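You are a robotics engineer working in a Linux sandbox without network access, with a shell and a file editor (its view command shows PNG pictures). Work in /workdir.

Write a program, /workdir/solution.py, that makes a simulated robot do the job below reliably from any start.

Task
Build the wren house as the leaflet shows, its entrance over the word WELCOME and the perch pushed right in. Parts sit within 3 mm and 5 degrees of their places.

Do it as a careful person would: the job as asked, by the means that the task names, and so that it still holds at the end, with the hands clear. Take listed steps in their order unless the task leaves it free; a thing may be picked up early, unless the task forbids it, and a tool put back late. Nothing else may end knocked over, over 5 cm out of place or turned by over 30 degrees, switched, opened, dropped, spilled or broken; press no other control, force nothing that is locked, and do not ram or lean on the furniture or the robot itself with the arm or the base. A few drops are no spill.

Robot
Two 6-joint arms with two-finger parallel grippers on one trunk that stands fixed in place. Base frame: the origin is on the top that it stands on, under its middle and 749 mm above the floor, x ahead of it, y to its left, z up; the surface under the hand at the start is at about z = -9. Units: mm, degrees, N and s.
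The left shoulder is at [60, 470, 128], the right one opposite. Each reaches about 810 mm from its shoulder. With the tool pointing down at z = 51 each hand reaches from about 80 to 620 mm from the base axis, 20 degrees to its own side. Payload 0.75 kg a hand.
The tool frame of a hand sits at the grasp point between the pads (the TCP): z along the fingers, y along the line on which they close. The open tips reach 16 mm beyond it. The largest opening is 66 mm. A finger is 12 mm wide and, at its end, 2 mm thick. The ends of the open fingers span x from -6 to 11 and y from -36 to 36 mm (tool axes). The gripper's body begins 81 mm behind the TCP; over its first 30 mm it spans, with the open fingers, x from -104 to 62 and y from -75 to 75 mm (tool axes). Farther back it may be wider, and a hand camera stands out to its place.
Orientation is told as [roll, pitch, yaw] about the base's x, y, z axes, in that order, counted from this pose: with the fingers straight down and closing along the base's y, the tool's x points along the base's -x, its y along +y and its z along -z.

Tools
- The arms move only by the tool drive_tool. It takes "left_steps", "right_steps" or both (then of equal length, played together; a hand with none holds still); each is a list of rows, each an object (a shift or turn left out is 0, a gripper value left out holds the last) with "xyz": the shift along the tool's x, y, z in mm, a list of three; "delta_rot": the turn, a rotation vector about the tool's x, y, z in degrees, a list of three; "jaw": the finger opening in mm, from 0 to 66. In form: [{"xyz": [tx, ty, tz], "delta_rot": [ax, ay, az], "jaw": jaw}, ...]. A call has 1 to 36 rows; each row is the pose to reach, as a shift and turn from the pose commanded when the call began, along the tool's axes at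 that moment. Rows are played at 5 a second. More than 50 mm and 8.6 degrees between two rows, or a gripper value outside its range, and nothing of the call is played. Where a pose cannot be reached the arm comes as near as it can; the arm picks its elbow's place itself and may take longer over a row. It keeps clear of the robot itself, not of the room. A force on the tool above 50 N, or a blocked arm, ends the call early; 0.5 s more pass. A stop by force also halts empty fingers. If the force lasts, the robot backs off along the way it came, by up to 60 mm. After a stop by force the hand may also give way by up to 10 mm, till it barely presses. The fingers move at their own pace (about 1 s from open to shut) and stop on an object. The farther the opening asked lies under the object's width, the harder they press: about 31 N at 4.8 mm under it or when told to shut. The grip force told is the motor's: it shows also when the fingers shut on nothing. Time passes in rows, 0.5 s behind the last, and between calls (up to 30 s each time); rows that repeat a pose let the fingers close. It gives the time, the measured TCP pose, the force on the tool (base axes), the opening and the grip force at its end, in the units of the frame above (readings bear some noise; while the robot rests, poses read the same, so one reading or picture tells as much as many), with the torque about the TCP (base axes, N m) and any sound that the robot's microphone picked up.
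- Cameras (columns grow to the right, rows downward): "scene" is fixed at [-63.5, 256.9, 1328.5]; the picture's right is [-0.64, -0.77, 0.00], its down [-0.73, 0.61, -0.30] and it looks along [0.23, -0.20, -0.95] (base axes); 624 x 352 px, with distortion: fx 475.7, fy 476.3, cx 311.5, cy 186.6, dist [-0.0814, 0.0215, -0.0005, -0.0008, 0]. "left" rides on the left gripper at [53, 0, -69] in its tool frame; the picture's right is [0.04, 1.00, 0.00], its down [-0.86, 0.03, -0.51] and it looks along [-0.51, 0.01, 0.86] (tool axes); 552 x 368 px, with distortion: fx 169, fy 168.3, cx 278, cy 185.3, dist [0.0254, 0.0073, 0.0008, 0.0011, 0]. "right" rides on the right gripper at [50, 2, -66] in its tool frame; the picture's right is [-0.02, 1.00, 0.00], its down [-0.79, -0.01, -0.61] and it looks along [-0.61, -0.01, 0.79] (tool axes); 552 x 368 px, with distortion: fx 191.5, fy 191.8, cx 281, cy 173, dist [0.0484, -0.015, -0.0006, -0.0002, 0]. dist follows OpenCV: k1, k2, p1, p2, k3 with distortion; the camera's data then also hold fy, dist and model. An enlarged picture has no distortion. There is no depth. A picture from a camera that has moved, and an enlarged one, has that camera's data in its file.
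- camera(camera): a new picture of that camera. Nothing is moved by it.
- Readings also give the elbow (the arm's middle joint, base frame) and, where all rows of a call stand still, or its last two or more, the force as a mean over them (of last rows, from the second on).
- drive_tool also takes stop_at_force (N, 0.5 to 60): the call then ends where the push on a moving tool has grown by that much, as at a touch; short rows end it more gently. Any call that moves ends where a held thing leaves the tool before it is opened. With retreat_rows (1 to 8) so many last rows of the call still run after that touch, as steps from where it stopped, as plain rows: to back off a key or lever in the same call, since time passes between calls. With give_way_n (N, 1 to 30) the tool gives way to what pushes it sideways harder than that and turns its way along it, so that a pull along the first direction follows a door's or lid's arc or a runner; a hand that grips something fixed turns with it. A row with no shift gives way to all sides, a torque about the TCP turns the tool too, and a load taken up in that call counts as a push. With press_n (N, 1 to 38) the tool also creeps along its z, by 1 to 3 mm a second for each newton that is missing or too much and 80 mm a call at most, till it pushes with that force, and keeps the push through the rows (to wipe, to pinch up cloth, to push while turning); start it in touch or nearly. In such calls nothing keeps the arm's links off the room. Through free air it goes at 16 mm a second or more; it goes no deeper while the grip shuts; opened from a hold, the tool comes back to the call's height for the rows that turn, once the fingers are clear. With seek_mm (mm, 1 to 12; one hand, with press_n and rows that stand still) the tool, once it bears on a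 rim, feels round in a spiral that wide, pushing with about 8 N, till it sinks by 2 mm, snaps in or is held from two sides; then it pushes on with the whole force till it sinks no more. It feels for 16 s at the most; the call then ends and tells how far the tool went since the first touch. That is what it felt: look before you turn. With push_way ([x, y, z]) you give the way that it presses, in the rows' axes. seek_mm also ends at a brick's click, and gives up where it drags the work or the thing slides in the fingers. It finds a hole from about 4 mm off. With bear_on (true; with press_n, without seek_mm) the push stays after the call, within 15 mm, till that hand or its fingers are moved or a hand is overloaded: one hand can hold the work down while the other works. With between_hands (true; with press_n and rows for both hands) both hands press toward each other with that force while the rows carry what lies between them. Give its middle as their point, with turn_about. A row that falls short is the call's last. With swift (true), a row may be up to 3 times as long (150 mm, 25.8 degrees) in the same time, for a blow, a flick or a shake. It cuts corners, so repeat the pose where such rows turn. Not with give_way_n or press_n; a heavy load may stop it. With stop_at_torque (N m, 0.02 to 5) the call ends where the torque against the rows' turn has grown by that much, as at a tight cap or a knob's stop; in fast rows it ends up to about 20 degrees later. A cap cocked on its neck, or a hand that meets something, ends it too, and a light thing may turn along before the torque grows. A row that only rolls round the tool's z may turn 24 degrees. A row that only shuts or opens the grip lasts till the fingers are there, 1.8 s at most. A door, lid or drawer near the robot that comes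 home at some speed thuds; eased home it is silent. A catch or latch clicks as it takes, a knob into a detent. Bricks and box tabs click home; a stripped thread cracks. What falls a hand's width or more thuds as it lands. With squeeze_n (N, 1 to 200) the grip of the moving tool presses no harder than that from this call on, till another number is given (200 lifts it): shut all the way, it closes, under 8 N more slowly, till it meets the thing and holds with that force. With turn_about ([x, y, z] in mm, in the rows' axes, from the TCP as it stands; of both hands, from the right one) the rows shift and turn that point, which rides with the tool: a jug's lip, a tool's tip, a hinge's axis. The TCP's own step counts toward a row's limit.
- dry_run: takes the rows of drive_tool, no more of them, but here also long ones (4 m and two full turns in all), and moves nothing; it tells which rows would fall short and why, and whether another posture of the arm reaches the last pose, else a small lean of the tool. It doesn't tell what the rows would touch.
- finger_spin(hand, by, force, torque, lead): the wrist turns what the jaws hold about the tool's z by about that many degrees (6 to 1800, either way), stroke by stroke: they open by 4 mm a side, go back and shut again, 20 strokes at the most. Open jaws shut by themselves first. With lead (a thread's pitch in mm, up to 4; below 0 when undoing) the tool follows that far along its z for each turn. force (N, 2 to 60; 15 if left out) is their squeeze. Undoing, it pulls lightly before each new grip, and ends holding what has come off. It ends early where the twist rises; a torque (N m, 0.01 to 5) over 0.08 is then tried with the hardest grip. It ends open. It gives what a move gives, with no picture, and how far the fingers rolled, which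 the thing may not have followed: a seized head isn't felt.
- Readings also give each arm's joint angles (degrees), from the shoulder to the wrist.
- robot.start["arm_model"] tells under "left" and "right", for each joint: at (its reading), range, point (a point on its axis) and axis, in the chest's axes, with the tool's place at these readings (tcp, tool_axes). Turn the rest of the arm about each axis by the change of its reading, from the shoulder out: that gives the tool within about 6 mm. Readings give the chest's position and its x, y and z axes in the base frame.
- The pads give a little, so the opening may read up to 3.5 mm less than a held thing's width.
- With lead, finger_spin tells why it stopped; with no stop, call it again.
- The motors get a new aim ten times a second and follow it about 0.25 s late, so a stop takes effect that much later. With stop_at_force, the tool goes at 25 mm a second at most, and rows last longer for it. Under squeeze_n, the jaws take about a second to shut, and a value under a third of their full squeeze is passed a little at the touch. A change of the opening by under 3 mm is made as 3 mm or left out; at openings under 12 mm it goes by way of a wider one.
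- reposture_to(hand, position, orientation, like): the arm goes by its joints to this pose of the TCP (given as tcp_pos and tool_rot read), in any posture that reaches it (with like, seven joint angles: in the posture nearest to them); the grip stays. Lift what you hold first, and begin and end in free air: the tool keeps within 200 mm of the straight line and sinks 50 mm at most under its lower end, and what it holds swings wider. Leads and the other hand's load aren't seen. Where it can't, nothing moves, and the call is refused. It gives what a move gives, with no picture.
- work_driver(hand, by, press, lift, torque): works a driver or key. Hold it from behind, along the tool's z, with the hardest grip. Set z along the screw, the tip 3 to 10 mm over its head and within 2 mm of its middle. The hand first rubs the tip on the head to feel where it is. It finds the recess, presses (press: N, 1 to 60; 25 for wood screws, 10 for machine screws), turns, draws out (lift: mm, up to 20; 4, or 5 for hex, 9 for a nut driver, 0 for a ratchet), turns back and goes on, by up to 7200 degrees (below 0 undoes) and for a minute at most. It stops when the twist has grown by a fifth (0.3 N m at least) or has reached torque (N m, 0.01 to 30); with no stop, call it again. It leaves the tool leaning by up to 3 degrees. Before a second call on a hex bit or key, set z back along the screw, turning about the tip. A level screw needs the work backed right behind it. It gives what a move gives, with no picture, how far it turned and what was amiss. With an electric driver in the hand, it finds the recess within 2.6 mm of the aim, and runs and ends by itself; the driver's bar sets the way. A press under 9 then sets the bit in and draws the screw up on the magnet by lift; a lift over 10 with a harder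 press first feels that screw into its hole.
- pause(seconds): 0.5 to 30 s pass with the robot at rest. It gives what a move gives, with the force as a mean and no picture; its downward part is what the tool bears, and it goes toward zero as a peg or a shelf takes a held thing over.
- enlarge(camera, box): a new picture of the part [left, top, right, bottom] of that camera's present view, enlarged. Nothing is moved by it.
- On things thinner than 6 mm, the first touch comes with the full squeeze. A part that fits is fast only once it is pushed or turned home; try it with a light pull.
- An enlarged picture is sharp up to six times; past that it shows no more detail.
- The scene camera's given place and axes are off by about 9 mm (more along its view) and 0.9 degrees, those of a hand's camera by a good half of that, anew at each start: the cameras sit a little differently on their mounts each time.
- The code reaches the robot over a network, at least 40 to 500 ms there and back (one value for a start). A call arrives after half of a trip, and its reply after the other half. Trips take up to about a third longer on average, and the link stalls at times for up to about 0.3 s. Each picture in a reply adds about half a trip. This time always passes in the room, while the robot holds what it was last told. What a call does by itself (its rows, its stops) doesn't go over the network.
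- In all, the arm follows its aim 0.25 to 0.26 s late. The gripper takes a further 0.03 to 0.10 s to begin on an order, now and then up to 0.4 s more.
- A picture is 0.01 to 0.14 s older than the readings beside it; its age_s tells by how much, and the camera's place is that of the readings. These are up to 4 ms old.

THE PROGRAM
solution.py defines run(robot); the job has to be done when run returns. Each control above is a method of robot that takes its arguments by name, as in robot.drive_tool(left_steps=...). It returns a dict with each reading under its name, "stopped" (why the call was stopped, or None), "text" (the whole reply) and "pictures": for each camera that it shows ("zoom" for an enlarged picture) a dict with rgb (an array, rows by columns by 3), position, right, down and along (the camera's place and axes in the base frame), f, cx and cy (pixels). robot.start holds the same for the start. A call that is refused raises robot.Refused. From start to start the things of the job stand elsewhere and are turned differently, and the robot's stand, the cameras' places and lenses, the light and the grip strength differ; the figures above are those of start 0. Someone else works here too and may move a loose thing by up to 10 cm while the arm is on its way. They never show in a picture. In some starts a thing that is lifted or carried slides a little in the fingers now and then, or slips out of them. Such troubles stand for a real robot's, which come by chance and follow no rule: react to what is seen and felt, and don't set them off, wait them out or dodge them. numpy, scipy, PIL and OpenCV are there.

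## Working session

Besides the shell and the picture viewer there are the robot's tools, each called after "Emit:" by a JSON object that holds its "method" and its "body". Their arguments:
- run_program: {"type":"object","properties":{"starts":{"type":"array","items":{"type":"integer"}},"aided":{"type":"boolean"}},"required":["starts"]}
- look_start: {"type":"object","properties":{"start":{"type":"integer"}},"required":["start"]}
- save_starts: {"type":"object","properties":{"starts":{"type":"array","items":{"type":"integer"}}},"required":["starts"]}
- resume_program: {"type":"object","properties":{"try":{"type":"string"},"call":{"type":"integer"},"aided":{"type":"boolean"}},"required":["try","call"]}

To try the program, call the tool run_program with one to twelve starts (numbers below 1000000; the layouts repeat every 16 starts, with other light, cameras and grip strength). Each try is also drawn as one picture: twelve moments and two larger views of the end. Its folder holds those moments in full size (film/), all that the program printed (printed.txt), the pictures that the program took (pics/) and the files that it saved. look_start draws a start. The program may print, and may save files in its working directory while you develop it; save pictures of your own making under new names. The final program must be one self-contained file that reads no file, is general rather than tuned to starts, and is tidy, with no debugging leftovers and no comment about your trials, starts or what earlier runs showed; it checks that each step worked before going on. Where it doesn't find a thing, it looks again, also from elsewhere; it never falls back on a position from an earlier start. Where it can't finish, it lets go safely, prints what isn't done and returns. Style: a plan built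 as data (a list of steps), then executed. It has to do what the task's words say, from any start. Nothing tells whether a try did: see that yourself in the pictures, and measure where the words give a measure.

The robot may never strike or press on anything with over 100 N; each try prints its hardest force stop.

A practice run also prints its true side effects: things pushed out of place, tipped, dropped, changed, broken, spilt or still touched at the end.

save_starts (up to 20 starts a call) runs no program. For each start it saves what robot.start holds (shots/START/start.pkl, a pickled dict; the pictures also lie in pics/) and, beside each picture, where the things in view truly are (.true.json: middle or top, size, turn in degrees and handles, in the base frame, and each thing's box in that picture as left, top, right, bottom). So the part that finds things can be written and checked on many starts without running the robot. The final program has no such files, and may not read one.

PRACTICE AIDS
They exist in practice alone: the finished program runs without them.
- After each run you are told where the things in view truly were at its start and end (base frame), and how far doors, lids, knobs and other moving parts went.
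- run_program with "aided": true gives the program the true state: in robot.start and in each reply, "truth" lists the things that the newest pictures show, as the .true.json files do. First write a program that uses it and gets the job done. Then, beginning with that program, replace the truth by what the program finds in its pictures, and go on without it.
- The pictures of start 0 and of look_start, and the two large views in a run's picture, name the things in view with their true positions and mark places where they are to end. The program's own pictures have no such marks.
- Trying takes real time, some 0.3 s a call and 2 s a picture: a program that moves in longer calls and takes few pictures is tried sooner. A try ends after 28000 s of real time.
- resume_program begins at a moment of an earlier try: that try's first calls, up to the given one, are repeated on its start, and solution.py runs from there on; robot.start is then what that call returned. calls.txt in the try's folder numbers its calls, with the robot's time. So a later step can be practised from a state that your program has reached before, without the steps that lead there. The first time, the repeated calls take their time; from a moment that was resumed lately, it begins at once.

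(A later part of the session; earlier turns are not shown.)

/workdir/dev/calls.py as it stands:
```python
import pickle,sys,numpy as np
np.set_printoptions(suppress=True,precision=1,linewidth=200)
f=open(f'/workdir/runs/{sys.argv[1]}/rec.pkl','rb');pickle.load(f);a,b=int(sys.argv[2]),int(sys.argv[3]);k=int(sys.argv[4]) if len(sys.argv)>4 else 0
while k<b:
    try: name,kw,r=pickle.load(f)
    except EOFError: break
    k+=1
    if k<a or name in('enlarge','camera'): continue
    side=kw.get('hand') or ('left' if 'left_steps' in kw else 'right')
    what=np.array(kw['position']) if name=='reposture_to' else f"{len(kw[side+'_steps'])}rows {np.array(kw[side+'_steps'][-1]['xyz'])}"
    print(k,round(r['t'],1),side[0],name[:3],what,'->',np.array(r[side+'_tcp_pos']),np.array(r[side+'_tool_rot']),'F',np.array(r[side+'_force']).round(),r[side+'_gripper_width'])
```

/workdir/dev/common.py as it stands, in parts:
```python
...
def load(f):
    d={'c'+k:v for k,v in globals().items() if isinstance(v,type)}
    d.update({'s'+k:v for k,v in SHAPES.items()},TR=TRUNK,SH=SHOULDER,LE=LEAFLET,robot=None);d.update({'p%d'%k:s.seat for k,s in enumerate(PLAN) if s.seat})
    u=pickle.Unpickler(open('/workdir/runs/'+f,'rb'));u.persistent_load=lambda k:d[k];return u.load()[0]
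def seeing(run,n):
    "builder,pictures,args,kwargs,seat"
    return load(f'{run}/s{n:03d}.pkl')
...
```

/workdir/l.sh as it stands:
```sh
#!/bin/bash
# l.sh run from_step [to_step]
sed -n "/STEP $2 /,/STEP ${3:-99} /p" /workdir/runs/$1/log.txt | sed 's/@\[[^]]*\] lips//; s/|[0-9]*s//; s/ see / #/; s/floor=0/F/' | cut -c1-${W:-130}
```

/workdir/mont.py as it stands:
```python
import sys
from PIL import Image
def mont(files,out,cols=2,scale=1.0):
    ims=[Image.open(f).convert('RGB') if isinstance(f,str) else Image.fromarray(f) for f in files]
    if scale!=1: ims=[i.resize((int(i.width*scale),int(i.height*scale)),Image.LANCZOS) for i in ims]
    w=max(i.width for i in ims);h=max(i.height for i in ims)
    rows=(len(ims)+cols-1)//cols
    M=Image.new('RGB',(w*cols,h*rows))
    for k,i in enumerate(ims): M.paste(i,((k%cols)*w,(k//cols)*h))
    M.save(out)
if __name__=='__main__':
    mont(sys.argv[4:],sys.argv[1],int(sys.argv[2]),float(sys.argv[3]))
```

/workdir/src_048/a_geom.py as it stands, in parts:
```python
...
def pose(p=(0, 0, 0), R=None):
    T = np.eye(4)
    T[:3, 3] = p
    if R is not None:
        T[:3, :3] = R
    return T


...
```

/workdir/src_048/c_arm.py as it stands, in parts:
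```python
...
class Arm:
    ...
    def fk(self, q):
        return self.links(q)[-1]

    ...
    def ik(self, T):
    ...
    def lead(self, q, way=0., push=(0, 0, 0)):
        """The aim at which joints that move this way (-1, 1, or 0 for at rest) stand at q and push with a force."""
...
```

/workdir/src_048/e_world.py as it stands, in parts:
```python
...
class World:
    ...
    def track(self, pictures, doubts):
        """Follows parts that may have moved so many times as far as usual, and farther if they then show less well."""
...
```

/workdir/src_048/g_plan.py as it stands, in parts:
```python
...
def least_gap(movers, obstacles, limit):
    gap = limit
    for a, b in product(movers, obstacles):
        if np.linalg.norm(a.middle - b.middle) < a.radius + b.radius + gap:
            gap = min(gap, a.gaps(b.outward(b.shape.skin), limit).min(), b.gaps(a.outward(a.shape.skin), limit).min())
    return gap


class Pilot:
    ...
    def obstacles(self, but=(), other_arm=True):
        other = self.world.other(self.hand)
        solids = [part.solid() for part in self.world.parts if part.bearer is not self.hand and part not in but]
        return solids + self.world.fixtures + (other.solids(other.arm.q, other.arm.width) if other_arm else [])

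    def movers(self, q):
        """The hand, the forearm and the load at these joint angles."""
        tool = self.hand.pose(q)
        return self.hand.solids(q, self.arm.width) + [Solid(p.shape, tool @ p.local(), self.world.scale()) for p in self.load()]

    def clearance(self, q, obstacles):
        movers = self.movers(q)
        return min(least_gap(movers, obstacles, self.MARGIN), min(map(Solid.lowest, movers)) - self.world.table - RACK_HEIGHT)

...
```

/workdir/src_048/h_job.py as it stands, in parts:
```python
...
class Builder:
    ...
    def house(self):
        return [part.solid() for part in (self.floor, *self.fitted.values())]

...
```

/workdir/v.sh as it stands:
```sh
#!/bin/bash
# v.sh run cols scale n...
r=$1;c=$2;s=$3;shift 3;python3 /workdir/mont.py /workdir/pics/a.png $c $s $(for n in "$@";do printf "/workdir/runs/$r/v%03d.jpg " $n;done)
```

View /workdir/pics/a.png

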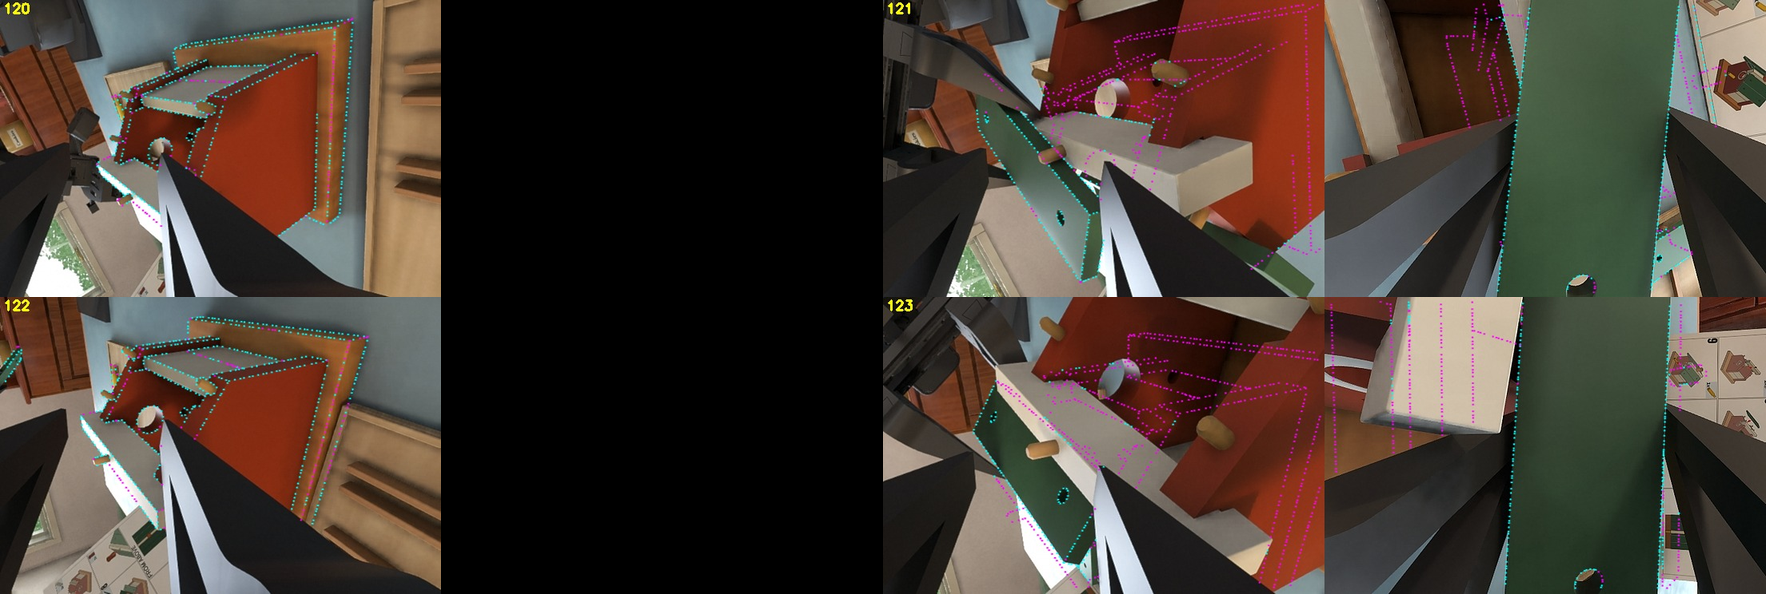

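```bash
cd /workdir/dev && cat > t48.py <<'E'
from common import *
def rec(run):
    f=open(f'/workdir/runs/{run}/rec.pkl','rb');pickle.load(f);out=[None]
    while True:
        try: out.append(pickle.load(f))
        except EOFError: return out
if __name__=='__main__':
  R=rec('048_start211')
  for n,c in((120,609),(122,637)):
    b,pics,a,k,seat=seeing('048_start211',n)
    b.world.track(pics,*a,**k)
    p=b.right;arm=p.arm;part=p.load()[0];T0=arm.fk(arm.aim);obs=p.obstacles()
    p.MARGIN=40
    for r in R[c][1]['right_steps']:
        T=T0@pose(r['xyz'],Rotation.from_rotvec(r['delta_rot'],degrees=True).as_matrix())
        q=arm.ik(T);q=q-(arm.lead(q)-q)
        print(T[:3,3].round(),q.round(1),'clear %.1f'%p.clearance(q,obs),'house %.1f'%least_gap(p.movers(q),b.house(),40.))
    print(R[c][2]['text'][:600])
E
python3 t48.py | cut -c1-330
```

```text
[ 382. -201.   86.] [  50.1    6.4  117.9  -35.9   39.4 -107.8] clear 31.4 house 40.0
[ 382. -201.  115.] [  50.1    3.6  115.4  -32.6   43.9 -112.2] clear 40.0 house 40.0
[ 379. -200.  139.] [  50.6    1.1  113.2  -30.2   47.7 -116.5] clear 40.0 house 40.0
[ 370. -185.  146.] [  53.1    0.9  112.6  -30.9   48.  -121.2] clear 40.0 house 40.0
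[ 360. -170.  152.] [  55.6    0.6  112.   -31.5   48.2 -126. ] clear 40.0 house 40.0
[ 349. -156.  159.] [  58.2    0.3  111.3  -32.1   48.5 -130.8] clear 40.0 house 40.0
[ 337. -143.  166.] [  60.7    0.   110.7  -32.8   48.8 -135.6] clear 40.0 house 40.0
[ 325. -129.  172.] [  63.3   -0.2  110.   -33.4   49.  -140.5] clear 40.0 house 40.0
[ 312. -117.  179.] [  65.8   -0.5  109.4  -34.    49.3 -145.3] clear 34.3 house 34.3
[ 298. -105.  186.] [  68.4   -0.8  108.7  -34.7   49.6 -150.2] clear 27.4 house 27.4
[284. -93. 193.] [  71.    -1.1  108.1  -35.3   49.8 -155.1] clear 16.5 house 16.5
[269. -82. 201.] [  73.6   -1.4  107.4  -36.    50.1 -160.1] clear 16.9 house 16.9
[253. -72. 208.] [  76.2   -1.7  106.8  -36.6   50.4 -165. ] clear 17.8 house 17.8
[242. -58. 199.] [  78.     0.3  106.2  -37.5   49.5 -166.3] clear 6.0 house 6.0
[226. -36. 191.] [  80.8    2.9  105.3  -39.9   47.4 -165.2] clear 13.5 house 13.5
[208. -16. 181.] [  83.5    5.5  104.4  -42.1   45.4 -164.2] clear 18.1 house 18.1
[189.   3. 172.] [  86.1    8.1  103.6  -44.3   43.5 -163.2] clear 21.2 house 30.1
[172.  16. 162.] [  88.2   10.1  103.   -46.1   42.  -162.4] clear 11.0 house 35.5
[173.  12. 147.] [  88.    10.8  104.8  -47.5   40.8 -160.5] clear 12.3 house 22.8
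[173.  12. 139.] [  88.    11.5  105.6  -48.8   39.8 -158.8] clear 13.3 house 16.3
t: 953.1
left_tcp_pos: [182.3, 165.8, 199.8]
left_tool_rot: [-57.7, -16.6, -15.4]
left_force: [7.4, -5.4, 1.0]
left_ft_torque: [0.07, 0.02, -0.31]
left_gripper_width: 29.4
left_finger_force: 0.1
left_joint angles: [44.0, -27.0, 0.0, 140.7, 69.3, 45.7, -23.6]
left_elbow: [-0.1, 527.9, 422.0]
right_tcp_pos: [208.5, 4.8, 170.0]
right_tool_rot: [39.9, 29.4, -78.9]
right_force: [5.0, -11.6, 28.7]
right_ft_torque: [0.2, 0.2, -0.91]
right_gripper_width: 41.8
right_finger_force: 32.9
right_joint angles: [84.3, 7.9, 0.0, 104.3, -50.7, 40.7, -154.2]
right_elbow: [69.8, -369.9, 417.0]
right joints allow 
[ 298. -497.  231.] [ -6.3 -22.7 113.   -0.3  90.  -80.6] clear 40.0 house 40.0
[ 308. -491.  226.] [ -2.3 -21.2 112.7  -3.1  88.2 -83.2] clear 40.0 house 40.0
[ 319. -483.  222.] [  1.6 -19.8 112.4  -5.9  86.4 -85.7] clear 40.0 house 40.0
[ 330. -474.  218.] [  5.5 -18.4 112.2  -8.6  84.7 -88.2] clear 40.0 house 40.0
[ 340. -464.  215.] [  9.3 -16.9 112.  -11.3  82.9 -90.7] clear 40.0 house 40.0
[ 350. -452.  212.] [ 13.  -15.6 111.7 -13.9  81.3 -93.2] clear 40.0 house 40.0
[ 359. -439.  209.] [ 16.7 -14.2 111.5 -16.5  79.6 -95.6] clear 40.0 house 40.0
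[ 367. -425.  206.] [ 20.4 -12.8 111.2 -19.1  77.9 -97.9] clear 40.0 house 40.0
[ 375. -409.  204.] [  24.   -11.5  111.   -21.6   76.3 -100.3] clear 40.0 house 40.0
[ 382. -391.  202.] [  27.6  -10.2  110.8  -24.2   74.6 -102.6] clear 40.0 house 40.0
[ 388. -373.  200.] [  31.1   -8.9  110.5  -26.6   73.  -104.9] clear 40.0 house 40.0
[ 392. -354.  198.] [  34.6   -7.6  110.3  -29.1   71.4 -107.2] clear 40.0 house 40.0
[ 395. -333.  196.] [  38.1   -6.3  110.1  -31.6   69.8 -109.5] clear 40.0 house 40.0
[ 396. -312.  194.] [  41.5   -5.   109.9  -34.    68.3 -111.7] clear 40.0 house 40.0
[ 396. -289.  192.] [  45.    -3.7  109.7  -36.4   66.7 -114. ] clear 40.0 house 40.0
[ 394. -266.  191.] [  48.4   -2.5  109.4  -38.8   65.1 -116.2] clear 40.0 house 40.0
[ 390. -243.  189.] [  51.7   -1.2  109.2  -41.2   63.6 -118.4] clear 40.0 house 40.0
[ 384. -219.  187.] [  55.1    0.   109.   -43.6   62.1 -120.5] clear 40.0 house 40.0
[ 377. -195.  185.] [  58.4    1.3  108.8  -45.9   60.5 -122.7] clear 40.0 house 40.0
[ 367. -170.  182.] [  61.7    2.5  108.6  -48.3   59.  -124.9] clear 40.0 house 40.0
[ 355. -146.  180.] [  65.     3.7  108.4  -50.6   57.5 -127. ] clear 40.0 house 40.0
[ 341. -123.  178.] [  68.3    4.9  108.1  -53.    56.  -129.2] clear 40.0 house 40.0
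[ 325. -100.  175.] [  71.6    6.1  107.9  -55.3   54.5 -131.3] clear 36.3 house 36.3
[307. -78. 172.] [  74.8    7.3  107.7  -57.5   53.1 -133.4] clear 25.4 house 25.4
[287. -56. 169.] [  78.     8.5  107.5  -59.8   51.6 -135.4] clear 16.0 house 16.0
[265. -37. 165.] [  81.1    9.7  107.3  -62.    50.2 -137.5] clear 3.2 house 3.2
[243. -19. 162.] [  84.1   10.8  107.1  -64.2   48.8 -139.4] clear -6.1 house -6.1
[219.  -3. 158.] [  87.1   11.9  106.9  -66.3   47.4 -141.4] clear -6.5 house -6.5
[194.  12. 154.] [  90.    13.   106.7  -68.4   46.1 -143.3] clear -5.5 house -5.5
[168.  25. 150.] [  92.8   14.   106.6  -70.4   44.8 -145.1] clear -4.1 house -4.1
[146.  35. 146.] [  95.3   14.9  106.4  -72.1   43.7 -146.7] clear -16.7 house 8.0
[130.  40. 144.] [  96.9   15.5  106.3  -73.2   42.9 -147.7] clear -24.3 house 17.3
[122.  43. 143.] [  97.7   15.8  106.2  -73.8   42.6 -148.3] clear -28.7 house 22.6
t: 1043.2
left_tcp_pos: [122.5, 199.9, 194.4]
left_tool_rot: [-63.9, -4.9, -5.3]
left_force: [3.5, -5.8, 2.8]
left_ft_torque: [0.03, -0.12, 0.12]
left_gripper_width: 29.4
left_finger_force: 0.0
left_joint angles: [51.7, -44.1, 0.0, 154.1, 73.1, 38.3, -5.3]
left_elbow: [-43.0, 599.9, 385.2]
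right_tcp_pos: [169.3, 32.6, 147.1]
right_tool_rot: [56.4, 18.2, -60.3]
right_force: [10.4, -8.5, 9.0]
right_ft_torque: [0.21, -0.07, -0.57]
right_gripper_width: 40.7
right_finger_force: 33.0
right_joint angles: [92.6, 14.3, 0.0, 106.1, -74.5, 43.4, -146.2]
right_elbow: [54.0, -338.2, 404.1]
right joints all
```

```bash
cd /workdir && cat dev/t_ideal.py; for s in 214 221; do W=150 ./l.sh 048_start$s 14 | grep -v lean | head -22; done
```

```text
"ideal robot: python3 t_ideal.py run/stateK.pkl K"
from common import *
import traceback
class Fake:
    class Refused(Exception): pass
    def __init__(s,b): s.b=b;s.arms={p.arm.side:p.arm for p in b.pilots};s.n=0
    def reply(s,side,T,jaw=None):
        a=s.arms[side];aim=a.ik(T);q=a.q.copy();s.n+=1
        for _ in range(4): q=np.clip(a.q,aim-(a.lead(q,1)-q),aim-(a.lead(q,-1)-q))
        T=a.fk(q);w=a.width if jaw is None else jaw
        if jaw==0: w=s.thick
        return {side+'_tcp_pos':T[:3,3],side+'_tool_rot':Rotation.from_matrix(T[:3,:3]@np.diag([-1.,1,-1])).as_euler('xyz',degrees=True),side+'_gripper_width':w,side+'_joint angles':[0]*7}
    def drive_tool(s,**kw):
        (k,rows),=kw.items();side=k[:-6];a=s.arms[side]
        return s.reply(side,a.fk(a.aim)@pose(rows[-1]['xyz'],rot(*rows[-1]['delta_rot'])),rows[0].get('jaw'))
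    def reposture_to(s,hand,position,orientation,like): return s.reply(hand,hand_pose(position,orientation))
def ideal(b,first,verbose=True):
    r=Fake(b);b.world.robot=r
    for k,v in dict(origins={},backer=None,lost=[],shunned=[],reckoned=[],seat=None).items(): b.__dict__.setdefault(k,v)
    for a in r.arms.values(): a.robot=r
    state={'tamped':False}
    def look(pilots,points,doubts):
        for s,p in b.fitted.items():
            if not s.tight or state['tamped']: p.put(b.floor,b.sized(s.place),SEATED)
        return defaultdict(lambda:1.)
    b.look=look;tamp=b.tamp;poke=b.poke;choose=b.choose;out=[]
    def t(*a): tamp(*a);state['tamped']=True
    def pk(pilots,T,touches,jaw,but):
        p,tool=poke(pilots,T,touches,jaw,but);out.append(f"p{b.awkwardness(p,[tool],jaw,p.obstacles(but,False)):.0f}");return p,tool
    def ch(*a):
        g=choose(*a);out.append(f'{g.pilot and g.pilot.arm.side[0]}{g.cost:.0f}');return g
    take=b.take
    def tk(g): r.thick=g.thickness-1;take(g)
    b.tamp,b.poke,b.choose,b.take,b.refind=t,pk,ch,tk,lambda p:None
    for k,step in list(enumerate(PLAN))[first:]:
        for tries in range(4):
            try: tries and b.recover(tries%2==0);getattr(b,step.action)(step.seat);break
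            except Trouble as e: out.append(f'TROUBLE {k} {e} {[f.name for f in traceback.extract_tb(e.__traceback__)][2:]}')
        else: out.append('FAILED');break
    else:
        for p in b.pilots: b.park(p)
    print(' '.join(dict.fromkeys(out) if 0 else out),'calls',r.n,flush=True)
if __name__=='__main__':
    for f in sys.argv[2:]: ideal(load(f'{f}/state{sys.argv[1]}.pkl'),int(sys.argv[1]))
820 STEP 14 perch, pushed right in real 1851 cpu 165
820 grasp right 6.9 jaw 32 tip [ -0.   -1.  -26.1] z [-0.  -0.8  0.6] q [  68.   65.  117. -167.  136. -136.]
825 #167 perch=0.90 @[284.9 -331.8 7.3 86.5]
828 #168 perch=0.88 @[284.8 -331.9 7.3 86.6]
830 #169 perch=0.86 @[284.6 -332. 7.3 86.6]
832 grip 17.8
834 TROUBLE the fingers missed the perch
853 DID refind [   0.1   -0.     1.   285.     1.     0.    -0.1 -332.6    0.     1.     0.     8.3]
857 grasp right 6.9 jaw 32 tip [ -0.   -1.  -26.1] z [-0.  -0.8  0.6] q [ 55.  70. 103. 149. 139.   4.]
861 #170 perch=0.75 @[285.5 -332.3 8.1 86.4]
864 #171 WWperch=0.65 @[285.1 -332. 8.3 86.3]
866 #172 perch=0.67 @[284.1 -332.1 8.3 86.3]
868 grip 10.8
870 #173 WWperch=0.66 lips [40.6 -0.9 298.5] ang [-0.7 94.6 1.1] d[-0.5 0. 0.3 -0. -0.3 -0.1]
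873 #174 F.89 @[254.9 -0.3 11.6 0.8]
877 #175 F.88 perch=0.80  [-1.1 1.9 36.7] ang [0.2 -0. 0.2] d[-0.8 -0.1 0.9 -0. -0.3 -0. ]
880 #176 F.87 perch=0.76  [-0.4 1.4 25.3] ang [0.1 -0.1 0.1] d[-0.9 -0.2 1.1 -0. -0.4 -0.1]
886 #177 F.84 perch=0.66  [-0.5 1.2 25.3] ang [0.1 0.1 0.1] d[-0.9 -0.2 1.1 -0. -0.5 -0. ]
892 #178 F.83 perch=0.74  [0.1 -0.3 18.8] ang [-0.1 0.3 0. ] d[-0.8 -0.1 0.9 0. -0.3 0. ]
895 #179 F.79 perch=0.74  [0.3 0.2 12.9] ang [-0.1 0.3 0.1] d[-0.5 -0.1 0.5 0.1 -0.2 0.1]
898 #180 F.96 perch=0.75  [-0.1 -0.5 11.8] ang [0. 0.3 -0.1] d[-0.3 -0. 0.1 0.1 -0.3 0.1]
901 #181 F.95 perch=0.77  [0. -0.3 9.4] ang [-0. 0.2 -0. ] d[-0.3 -0. 0. 0.1 -0.2 0.1]
690 STEP 14 perch, pushed right in real 1429 cpu 152
690 grasp right 5.0 jaw 32 tip [  0.   1. -27.] z [0.  0.8 0.6] q [ 47.  21. 105.  54.  59. 115.]
694 #153 perch=0.94 @[266.3 -358.1 11.1 82.8]
697 #154 perch=0.86 @[266.2 -358.3 11.2 82.7]
699 #155 perch=0.92 @[266.2 -358.2 11.2 82.8]
701 grip 16.6
703 TROUBLE the fingers missed the perch
723 DID refind [   0.     0.    -1.   261.8    1.    -0.     0.  -360.1   -0.    -1.    -0.    12.4]
727 grasp right 5.0 jaw 32 tip [  0.   1. -27.] z [0.  0.8 0.6] q [ 47.  21. 106.  54.  59. 115.]
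731 #156 perch=0.95 @[262.2 -360. 11.5 89.6]
734 #157 perch=0.93 @[261.8 -360.3 11.4 89.7]
736 #158 perch=0.94 @[261.9 -360.3 11.4 89.7]
738 grip 16.3
740 TROUBLE the fingers missed the perch
760 DID refind [   0.     0.    -1.   262.1    1.     0.     0.  -358.6    0.    -1.    -0.    12.1]
764 grasp right 7.7 jaw 32 tip [  0.   1. -27.] z [0.  0.8 0.6] q [ 57.  10. 116.  38.  30. -62.]
768 #159 perch=0.86 @[263.3 -358.6 12.5 89.5]
771 #160 perch=0.86 @[263.3 -358.6 12.4 89.4]
773 #161 perch=0.88 @[263.4 -358.6 12.4 89.4]
775 grip 11.5
777 #162 perch=0.81 lips [-4.8 -0.4 348.9] ang [-0.3 -90.2 0.1] d[-0.9 0.3 -0.1 -0.2 -1.2 -0.3]
780 #163 F.86 @[254. 26.6 16.9 -0.1]
```

```bash
cd /workdir && W=125 ./l.sh 048_start212 14 | grep -v "lean l" | sed 's/ trim.* F/ F/; s/ d\[.*//' | head -90
```

```text
1095 STEP 14 perch, pushed right in real 2243 cpu 192
1095 grasp right 9.1 jaw 31 tip [ -0.   -0.9 -24.4] z [-0.  -0.8  0.6] q [  70.   67.  113. -166.  134.   41.]
1100 #215 WWperch=0.73 @[244.9 -334.6 7.9 82.7]
1103 #216 perch=0.71 @[244.5 -334.2 8. 82.5]
1105 #217 Wperch=0.64 @[244.4 -334.2 7.9 82.6]
1107 grip 10.4
1109 #218 WWperch=0.63 lips [6.7 -3. 309.7] ang [-26.2 95.4 -21.1]
1112 #219 F.86 @[254.3 4.1 11.3 -0.4]
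1116 #220 F.81 perch=0.80  [-1.2 2.3 33.5] ang [0.3 0.7 0.3]
1119 #221 F.82 perch=0.87  [-0.6 0.8 23.4] ang [0.1 0. 0.3]
1125 #222 F.74 perch=0.82  [-0.7 0.8 22.7] ang [-0.2 -0.3 0.3]
1133 #223 F.75 perch=0.79  [-0.1 -0.1 17.5] ang [-0.3 0. 0.1]
1138 #224 F.74 perch=0.81  [0.5 0.1 12.9] ang [-0.7 0.3 0.2]
1140  lean r 4 off [-0.1  0.7 -0.4 -0.1 -0.1 -0.1] F [-4. -8.  3.]
1141 #225 F.77 perch=0.80  [0.5 -0.1 13.5] ang [-0.7 0.4 0.1]
1143  lean r 6 off [-0.2  1.1 -0.6 -0.  -0.1  0. ] F [ -8. -13.   1.]
1144 #226 F.81 perch=0.84  [0.5 -0. 13.4] ang [-0.6 -0.1 0.1]
1146  lean r 9 off [ 0.2  0.4 -0.6 -0.1  0.  -0. ] F [ -7. -15.   1.]
1147 #227 F.81 perch=0.81  [0.5 0. 13.1] ang [-0.5 -0.3 0.2]
1149  lean r 12 off [ 0.3  0.7 -0.8 -0.1 -0.1 -0.1] F [-10. -20.   1.]
1150 #228 F.80 perch=0.79  [0.6 -0.2 13. ] ang [-0.5 -0.3 0.1]
1152  lean r 14 off [ 0.6  1.1  0.2 -0.  -0.2  0.1] F [ -6. -19.   2.]
1153 #229 F.82 perch=0.82  [0.5 -0.2 12.7] ang [-1.6 -0.4 -0.1]
1155  lean r 16 off [ 1.   3.   1.5  0.  -0.3  0. ] F [ -6. -21.   4.]
1156 #230 F.84 perch=0.80  [0.4 0.1 11.8] ang [-3.7 -1.6 -0.2]
1158  lean r 19 off [ 0.6  5.7  1.3  0.2 -0.1 -0.1] F [ -5. -20.   3.]
1159 #231 F.81 perch=0.83  [0.5 0.6 11.9] ang [-4.4 -0.8 0.1]
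1161  lean r 22 off [-1.   8.6  3.2  0.6 -0.4  0.1] F [ -5. -21.   3.]
1162 #232 WF.82 perch=0.89  [0.1 0.3 11.5] ang [-10.1 -5.9 -0.4]
1173 #233 F.79 perch=0.91  [-0.1 0.3 11.1] ang [-9.4 -6.2 -0. ]
1178 #234 F.86 perch=0.88  [-0.2 0.3 10.9] ang [-9.4 -6.2 0. ]
1178 letgo
1186 grip 0.0
1189 #235 F.75 perch=0.85  [-0.1 0.3 10.6] ang [-9.5 -6.4 0. ]
1193 #236 F.81 perch=0.91  [-0.3 0.5 10.5] ang [-9.8 -6.5 0. ]
1199  lean r 4 off [ 1.   0.6  0.2 -0.   0.  -0.3] F [ -6. -10.   4.]
1200 #237 F.83 perch=0.90  [-0.3 0.6 10.6] ang [-10.4 -7. 0. ]
1202  lean r 4 off [-0.2  6.5  0.8  0.7 -0.4 -0. ] F [ 3. -0.  5.]
1203 #238 WF.84 perch=0.88  [-0.1 0.6 11.1] ang [-11.4 0.7 -0. ]
1205  lean r 4 off [-3.3  3.5 -4.3 -0.2  0.1  0.2] F [-6. -6.  3.]
1206 #239 F.85 perch=0.91  [-0.1 0.7 10.7] ang [-10.7 3. 0. ]
1216 #240 WF.78 perch=0.80  [-0.1 0.4 11.1] ang [-10.4 4. 0. ]
1221 #241 F.84 perch=0.82  [-0.1 0.6 10.7] ang [-9.3 4.9 -0. ]
1221 tamp
1228 grip 0.0
1231 #242 F.75 perch=0.87  [0. 0.5 10.5] ang [-9.4 4.9 -0. ]
1235 #243 F.79 perch=0.93  [-0.1 0.7 10.3] ang [-9.7 4.9 -0. ]
1239  lean r 4 off [ 0.3  0.3 -0.1 -0.1  0.1 -0.1] F [ -7. -10.   2.]
1240 #244 F.76 perch=0.89  [-0.1 0.8 10.4] ang [-10.1 4.5 -0. ]
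1242  lean r 4 off [ 0.8  4.6 -2.8  0.2 -0.   0.3] F [-6. -6.  3.]
1243 #245 F.79 perch=0.89  [-0. 0.8 10.3] ang [-10.2 4.8 -0. ]
1253 #246 WF.73 perch=0.79  [-0.1 0.7 11. ] ang [-10.8 3.8 0. ]
1258 #247 F.87 perch=0.85  [-0. 0.6 10.7] ang [-9.9 4.6 0. ]
1258 tamp
1265 grip 0.0
1268 #248 F.76 perch=0.83  [0. 0.6 10.4] ang [-10. 4.5 0. ]
1272 #249 F.77 perch=0.93  [-0. 0.8 10.3] ang [-10.2 4.6 0. ]
1276  lean r 4 off [ 0.1  0.3 -0.2 -0.  -0.1 -0.1] F [ -7. -11.   3.]
1277 #250 F.76 perch=0.90  [-0.1 0.9 10.2] ang [-10.7 4.3 -0. ]
1279  lean r 4 off [ 0.2  3.7 -2.8  0.   0.1  0.1] F [-7. -6.  2.]
1280 #251 F.83 perch=0.90  [-0.1 0.9 10.3] ang [-10.9 4.4 0. ]
1290 #252 WF.78 perch=0.77  [-0.2 0.7 10.8] ang [-11.1 3.9 -0. ]
1295 #253 F.86 perch=0.81  [-0.1 0.6 10.7] ang [-10.3 4.6 0. ]
1295 tamp
1295 TROUBLE the perch won't go home
1303 #254 F.84 perch=0.82  [1.1 0.8 9.6] ang [-7.2 8. -0. ]
1303 DID reckon 
1315 grip 0.0
1318 #255 WF.73 perch=0.83  [-0. 0.8 10.4] ang [-10.9 4.3 0. ]
1322 #256 F.77 perch=0.93  [-0. 0.8 10.4] ang [-11.1 4.4 0. ]
1325  lean r 4 off [ 0.1  0.9  0.2 -0.2  0.1 -0.2] F [ -7. -11.   3.]
1326 #257 F.78 perch=0.92  [-0.1 0.9 10.4] ang [-11.5 4.2 0. ]
1328  lean r 4 off [ 0.3  4.3 -2.7  0.2 -0.1  0.3] F [-6. -6.  3.]
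1329 #258 F.79 perch=0.90  [-0. 0.8 10.5] ang [-11.2 4.3 0. ]
1339 #259 WF.73 perch=0.81  [-0.2 0.7 11. ] ang [-11.4 3.7 -0. ]
1344 #260 F.86 perch=0.79  [-0.1 0.7 10.7] ang [-10.4 4.6 -0. ]
1344 tamp
1351 grip 0.0
1354 #261 F.73 perch=0.85  [0. 0.7 10.4] ang [-10.4 4.5 -0. ]
1358 #262 F.78 perch=0.91  [-0. 0.8 10.3] ang [-10.7 4.6 -0. ]
1363  lean r 4 off [-0.   0.5  0.3  0.  -0.   0.1] F [-5. -9.  3.]
1364 #263 F.79 perch=0.92  [-0.1 1. 10.3] ang [-11.3 4.2 -0. ]
1366  lean r 4 off [-0.8  4.5 -2.9  0.1  0.   0.3] F [-4. -5.  2.]
1367 #264 F.77 perch=0.90  [-0.1 1. 10.3] ang [-11.6 4.3 -0. ]
1377 #265 WF.74 perch=0.82  [-0.2 0.7 10.9] ang [-11.7 3.8 -0. ]
1382 #266 F.85 perch=0.81  [-0.1 0.8 10.6] ang [-10.9 4.3 -0. ]
1382 tamp
1389 grip 0.0
1392 #267 F.75 perch=0.84  [-0. 0.7 10.4] ang [-11.1 4.2 -0. ]
1398 #268 F.78 perch=0.92  [-0. 0.8 10.4] ang [-11.4 4.4 -0. ]
```

```bash
cd /workdir && W=125 ./l.sh 048_start212 14 | grep -v "lean l" | sed 's/ trim.* F/ F/; s/ d\[.*//' | tail -42; ./v.sh 048_start212 2 0.7 236 238 243 245 262 264
```

```text
1976 #362 F.87 perch=0.89  [-0.2 0.2 4.3] ang [3.8 2.4 0. ]
1978  lean r 4 off [-0.4  2.9  0.4 -0.1  0.4  0.1] F [-3. -3. -3.]
1979 #363 F.86 perch=0.91  [-0.1 0.2 4.5] ang [4. 2.3 0. ]
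1981  lean r 4 off [-0.1  2.6 -0.1  0.   0.3  0.1] F [-3. -2. -5.]
1982 #364 F.88 perch=0.90  [-0.1 0.2 4.5] ang [3.9 2.2 0. ]
1992 #365 F.80 perch=0.92  [0.6 -0.8 6.1] ang [3. 1.7 0. ]
1997 #366 F.91 perch=0.84  [0.3 -0.4 5. ] ang [4.3 2.7 0. ]
1997 tamp
1997 TROUBLE the perch won't go home
2005 #367 F.86 perch=0.78  [0. 0. 5.4] ang [1.2 -0.2 0. ]
2005 DID reckon 
2017 grip 0.0
2020 #368 F.76 perch=0.93  [0.1 0. 5.1] ang [1.9 1. -0. ]
2030 #369 F.76 perch=0.92  [-0.1 0.2 4.8] ang [2.1 1.2 0. ]
2038  lean r 4 off [ 0.8  0.7 -1.3 -0.3 -0.1  0. ] F [ -7. -12.   2.]
2039 #370 F.83 perch=0.85  [-0.2 0.2 4.5] ang [2.7 1.6 0. ]
2041  lean r 6 off [-1.9  1.4 -0.1 -0.2 -0.1  0.5] F [ -7. -12.   2.]
2042 #371 F.83 perch=0.88  [-0.2 0.3 4.4] ang [3.1 1.8 0. ]
2044  lean r 9 off [-1.   0.6 -1.8 -0.3 -0.   0.5] F [ -5. -14.   0.]
2045 #372 F.86 perch=0.89  [-0.4 0.3 3.9] ang [3.1 0.8 0. ]
2047  lean r 11 off [-0.4  0.6 -2.4 -0.5  0.3  0. ] F [ -3. -14.  -3.]
2048 #373 F.83 perch=0.79  [-0.5 0.3 3.5] ang [2.9 -0.4 0. ]
2050  lean r 14 off [ 1.1  0.2 -3.2 -0.4 -0.5  0.2] F [ -1. -12.  -3.]
2051 #374 WF.81 perch=0.86  [-0.9 0.6 3.4] ang [0.9 -4.2 0. ]
2053  lean r 16 off [ 4.   1.3  0.2  0.2 -0.3 -0.3] F [  4. -11.  -4.]
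2054 #375 F.83 perch=0.84  [-1.1 0.9 1.7] ang [-1. -5.7 0. ]
2056  lean r 16 off [ 3.9 -0.2  0.7  0.1 -0.  -0.5] F [  2. -15.  -1.]
2057 #376 F.85 perch=0.90  [-1.2 1. 1.6] ang [-1.8 -6.2 0. ]
2059  lean r 16 off [ 1.3  1.7  1.3  0.2 -0.1 -0.3] F [  3. -13.  -0.]
2060 #377 F.84 perch=0.86  [-1. 1.1 -0.3] ang [-3. -4.7 -0. ]
2062  lean r 16 off [ 1.   0.9  0.6 -0.1 -0.3 -0.2] F [  2. -15.   0.]
2063 #378 F.85 perch=0.84  [-0.8 1. -0.6] ang [-3. -2.7 -0. ]
2065  lean r 19 off [ 0.8  0.3  1.9 -0.1 -0.3  0. ] F [ -3. -24.   2.]
2066 #379 F.86 perch=0.87  [-0.7 0.9 -0.5] ang [-2.5 -2.2 -0. ]
2076 #380 F.77 perch=0.82  [0.5 -0.5 -0.3] ang [0. -0.2 -0. ]
2081 #381 F.93 perch=0.80  [0.2 -0.1 -0.5] ang [-0.1 -0.1 -0. ]
2081 tamp
2081 STEP 15 look the house over real 5719 cpu 371
2089 #382 F.83 @[264.6 72.4 11.1 -4.8]
2095 #383 F.85 @[264.4 72.7 11. -4.7]
2095 END
2095 OFF pla 1.3/0.4 ent 0.4/0.3 boa 0.8/1.2 boa 0.3/1.9 boa 2.1/2.3 boa 1.6/0.9 bea 0.5/0.5 sla 0.8/0.2 sla 1.2/0.3 sla 0.8/
```

View /workdir/pics/a.png

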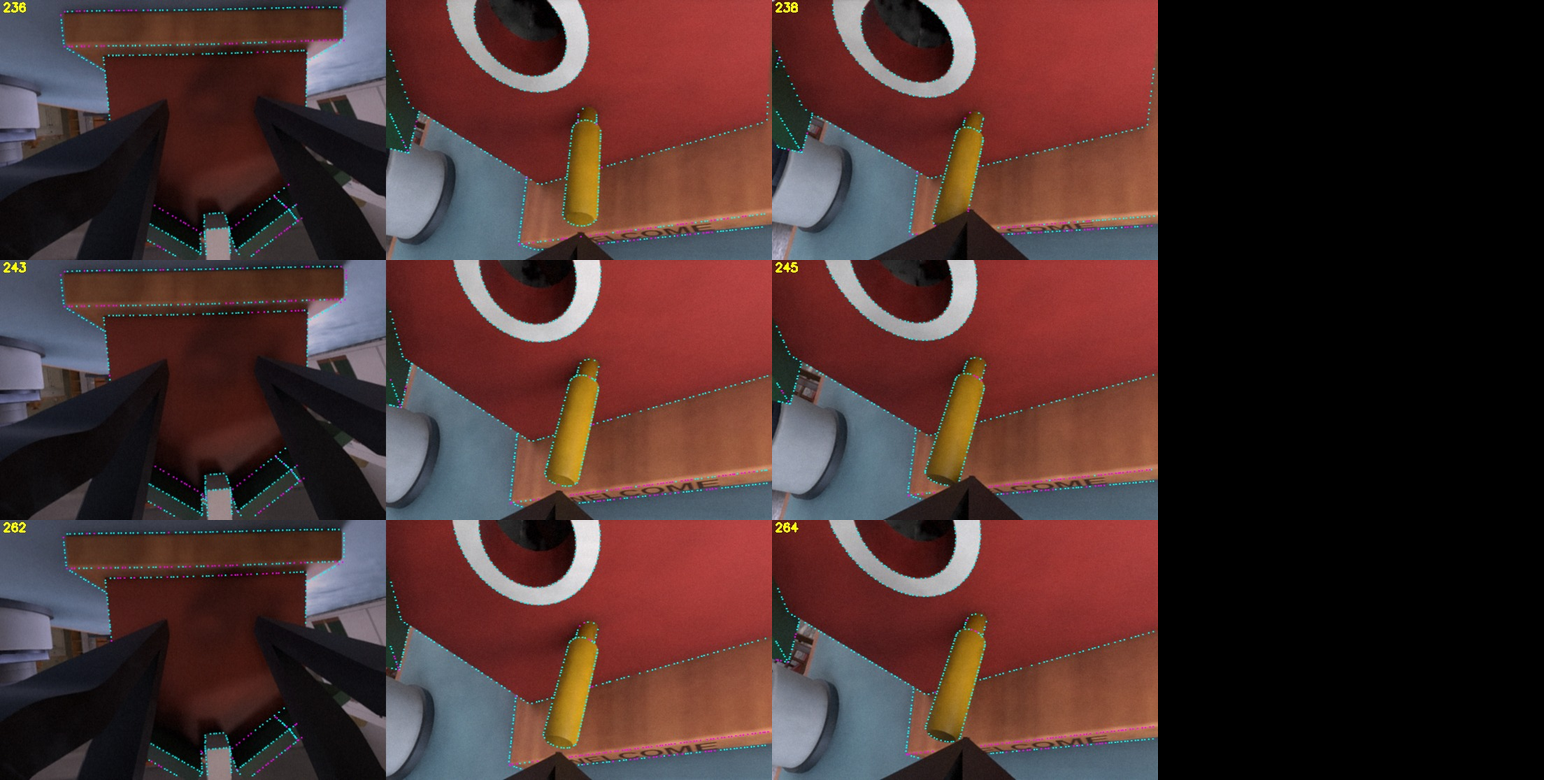

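```bash
cd /workdir/dev && python3 calls.py 048_start221 695 703 | cut -c1-160;  python3 calls.py 048_start221 735 739 | cut -c1-160; python3 calls.py 048_start221 772 776 | cut -c1-160; python3 calls.py 048_start214 829 833 | cut -c1-160; python3 calls.py 048_start214 865 869 | cut -c1-160; cd ..; grep -B4 "missed" runs/048_start215/log.txt | cut -c1-120; python3 mont.py pics/a.png 3 0.9 runs/048_start221/v155.jpg runs/048_start221/v158.jpg runs/048_start221/v161.jpg runs/048_start214/v168.jpg runs/048_start214/v169.jpg runs/048_start214/v172.jpg; grep -c "missed the" runs/04[125]*/log.txt | grep -v ":0"
```

```text
695 854.5 r dri 3rows [0. 0. 0.] -> [ 299.5 -365.2   76.9] [-1.4 35.9 -7.6] F [-1. -0.  2.] 32.2
696 856.1 r dri 5rows [-15.2   1.8  22.2] -> [ 299.9 -364.6   51. ] [-1.8 36.  -8. ] F [ 2. -0.  4.] 32.2
698 857.1 r rep [ 298.3 -363.4   24.6] -> [ 297.7 -364.8   24.1] [-1.7 36.  -7.9] F [2. 0. 4.] 32.2
700 858.8 r dri 3rows [ 0.3 -0.4 -4.2] -> [ 297.2 -364.9   24.1] [-1.5 36.1 -7.6] F [ 0.  1. -0.] 32.2
701 865.1 r dri 5rows [0. 0. 0.] -> [ 296.9 -365.7   24.6] [-1.2 36.2 -6.8] F [ 2. -1.  3.] 16.6
702 866.7 r dri 4rows [0. 0. 0.] -> [ 297.1 -365.7   24.6] [-1.5 36.2 -7.5] F [1. 0. 1.] 32.4
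703 869.1 r dri 9rows [ 37.   -0.9 -53.3] -> [ 297.8 -365.5   83.8] [-1.6 36.3 -7.5] F [ 1.  0. -7.] 32.4
735 919.7 r rep [ 295.6 -361.8   25.2] -> [ 295.7 -362.7   24.7] [-1.6 34.9 -1. ] F [ 2. -1.  4.] 32.4
737 921.1 r dri 3rows [-0.1 -0.4 -4.5] -> [ 295.8 -362.7   24.2] [-1.5 34.9 -0.9] F [-0. -0. -1.] 32.4
738 927.5 r dri 5rows [0. 0. 0.] -> [ 296.3 -363.5   24.6] [-1.6 34.9 -1. ] F [-2. -2. -2.] 16.3
739 929.1 r dri 4rows [0. 0. 0.] -> [ 296.3 -363.3   24.6] [-1.5 35.  -1. ] F [-1. -1. -1.] 32.4
772 977.6 r rep [ 292.8 -361.1   30.2] -> [ 292.2 -361.1   30.3] [  1.3 -34.6 179.1] F [2. 1. 4.] 32.4
774 979.0 r dri 3rows [-0.7 -1.2 -4.6] -> [ 292.  -361.1   30.2] [  1.3 -34.7 179.2] F [-5. -2. -1.] 32.4
775 981.1 r dri 5rows [0. 0. 0.] -> [ 291.8 -360.1   30.5] [  1.3 -34.7 179.2] F [ 0.  1. -1.] 11.5
776 983.4 r dri 8rows [-26.7  -0.6 -41.7] -> [ 292.7 -360.1   75. ] [  1.4 -34.7 179. ] F [ 2.  1. -8.] 11.5
829 1199.7 r rep [ 245.6 -324.5   19.3] -> [ 245.4 -324.3   19.4] [  0.2  34.3 178.2] F [-0.  2.  5.] 31.6
831 1201.6 r dri 3rows [ 2.3 -1.9 -1.3] -> [ 245.1 -325.4   18.5] [  0.5  34.1 178.6] F [-0.  0. -3.] 31.6
832 1203.6 r dri 5rows [0. 0. 0.] -> [ 244.7 -325.9   18.2] [  0.9  33.9 179. ] F [-1.  0.  1.] 17.8
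833 1205.5 r dri 4rows [0. 0. 0.] -> [ 245.2 -325.2   18.8] [  0.3  34.2 178.1] F [-1. -4.  2.] 31.9
865 1264.0 r rep [ 251.1 -324.8   25.6] -> [ 251.2 -325.1   25.8] [ -0.1 -33.3  -1.9] F [-1.  1.  5.] 31.9
867 1266.1 r dri 3rows [-2.2  1.6 -1.5] -> [ 250.3 -325.8   25.1] [ -0.3 -33.1  -1.7] F [-1.  0. -1.] 31.9
868 1268.3 r dri 5rows [0. 0. 0.] -> [ 251.6 -325.3   26. ] [  0.1 -33.5  -2.2] F [2. 4. 0.] 10.8
869 1270.7 r dri 8rows [-29.7   3.1 -40. ] -> [ 251.7 -324.9   71.6] [  0.2 -33.4  -2.2] F [ 2.  0. -8.] 10.8
918|1136s see 184 perch=0.92 @[302.1 -391.3 7.5 92.6]
921|1140s see 185 perch=0.79 @[302. -391.6 7.5 92.6]
924|1142s see 186 perch=0.88 @[302. -391.6 7.6 92.5]
926|1146s grip 18.7
928|1151s TROUBLE the fingers missed the perch
runs/041_start166/log.txt:1
```

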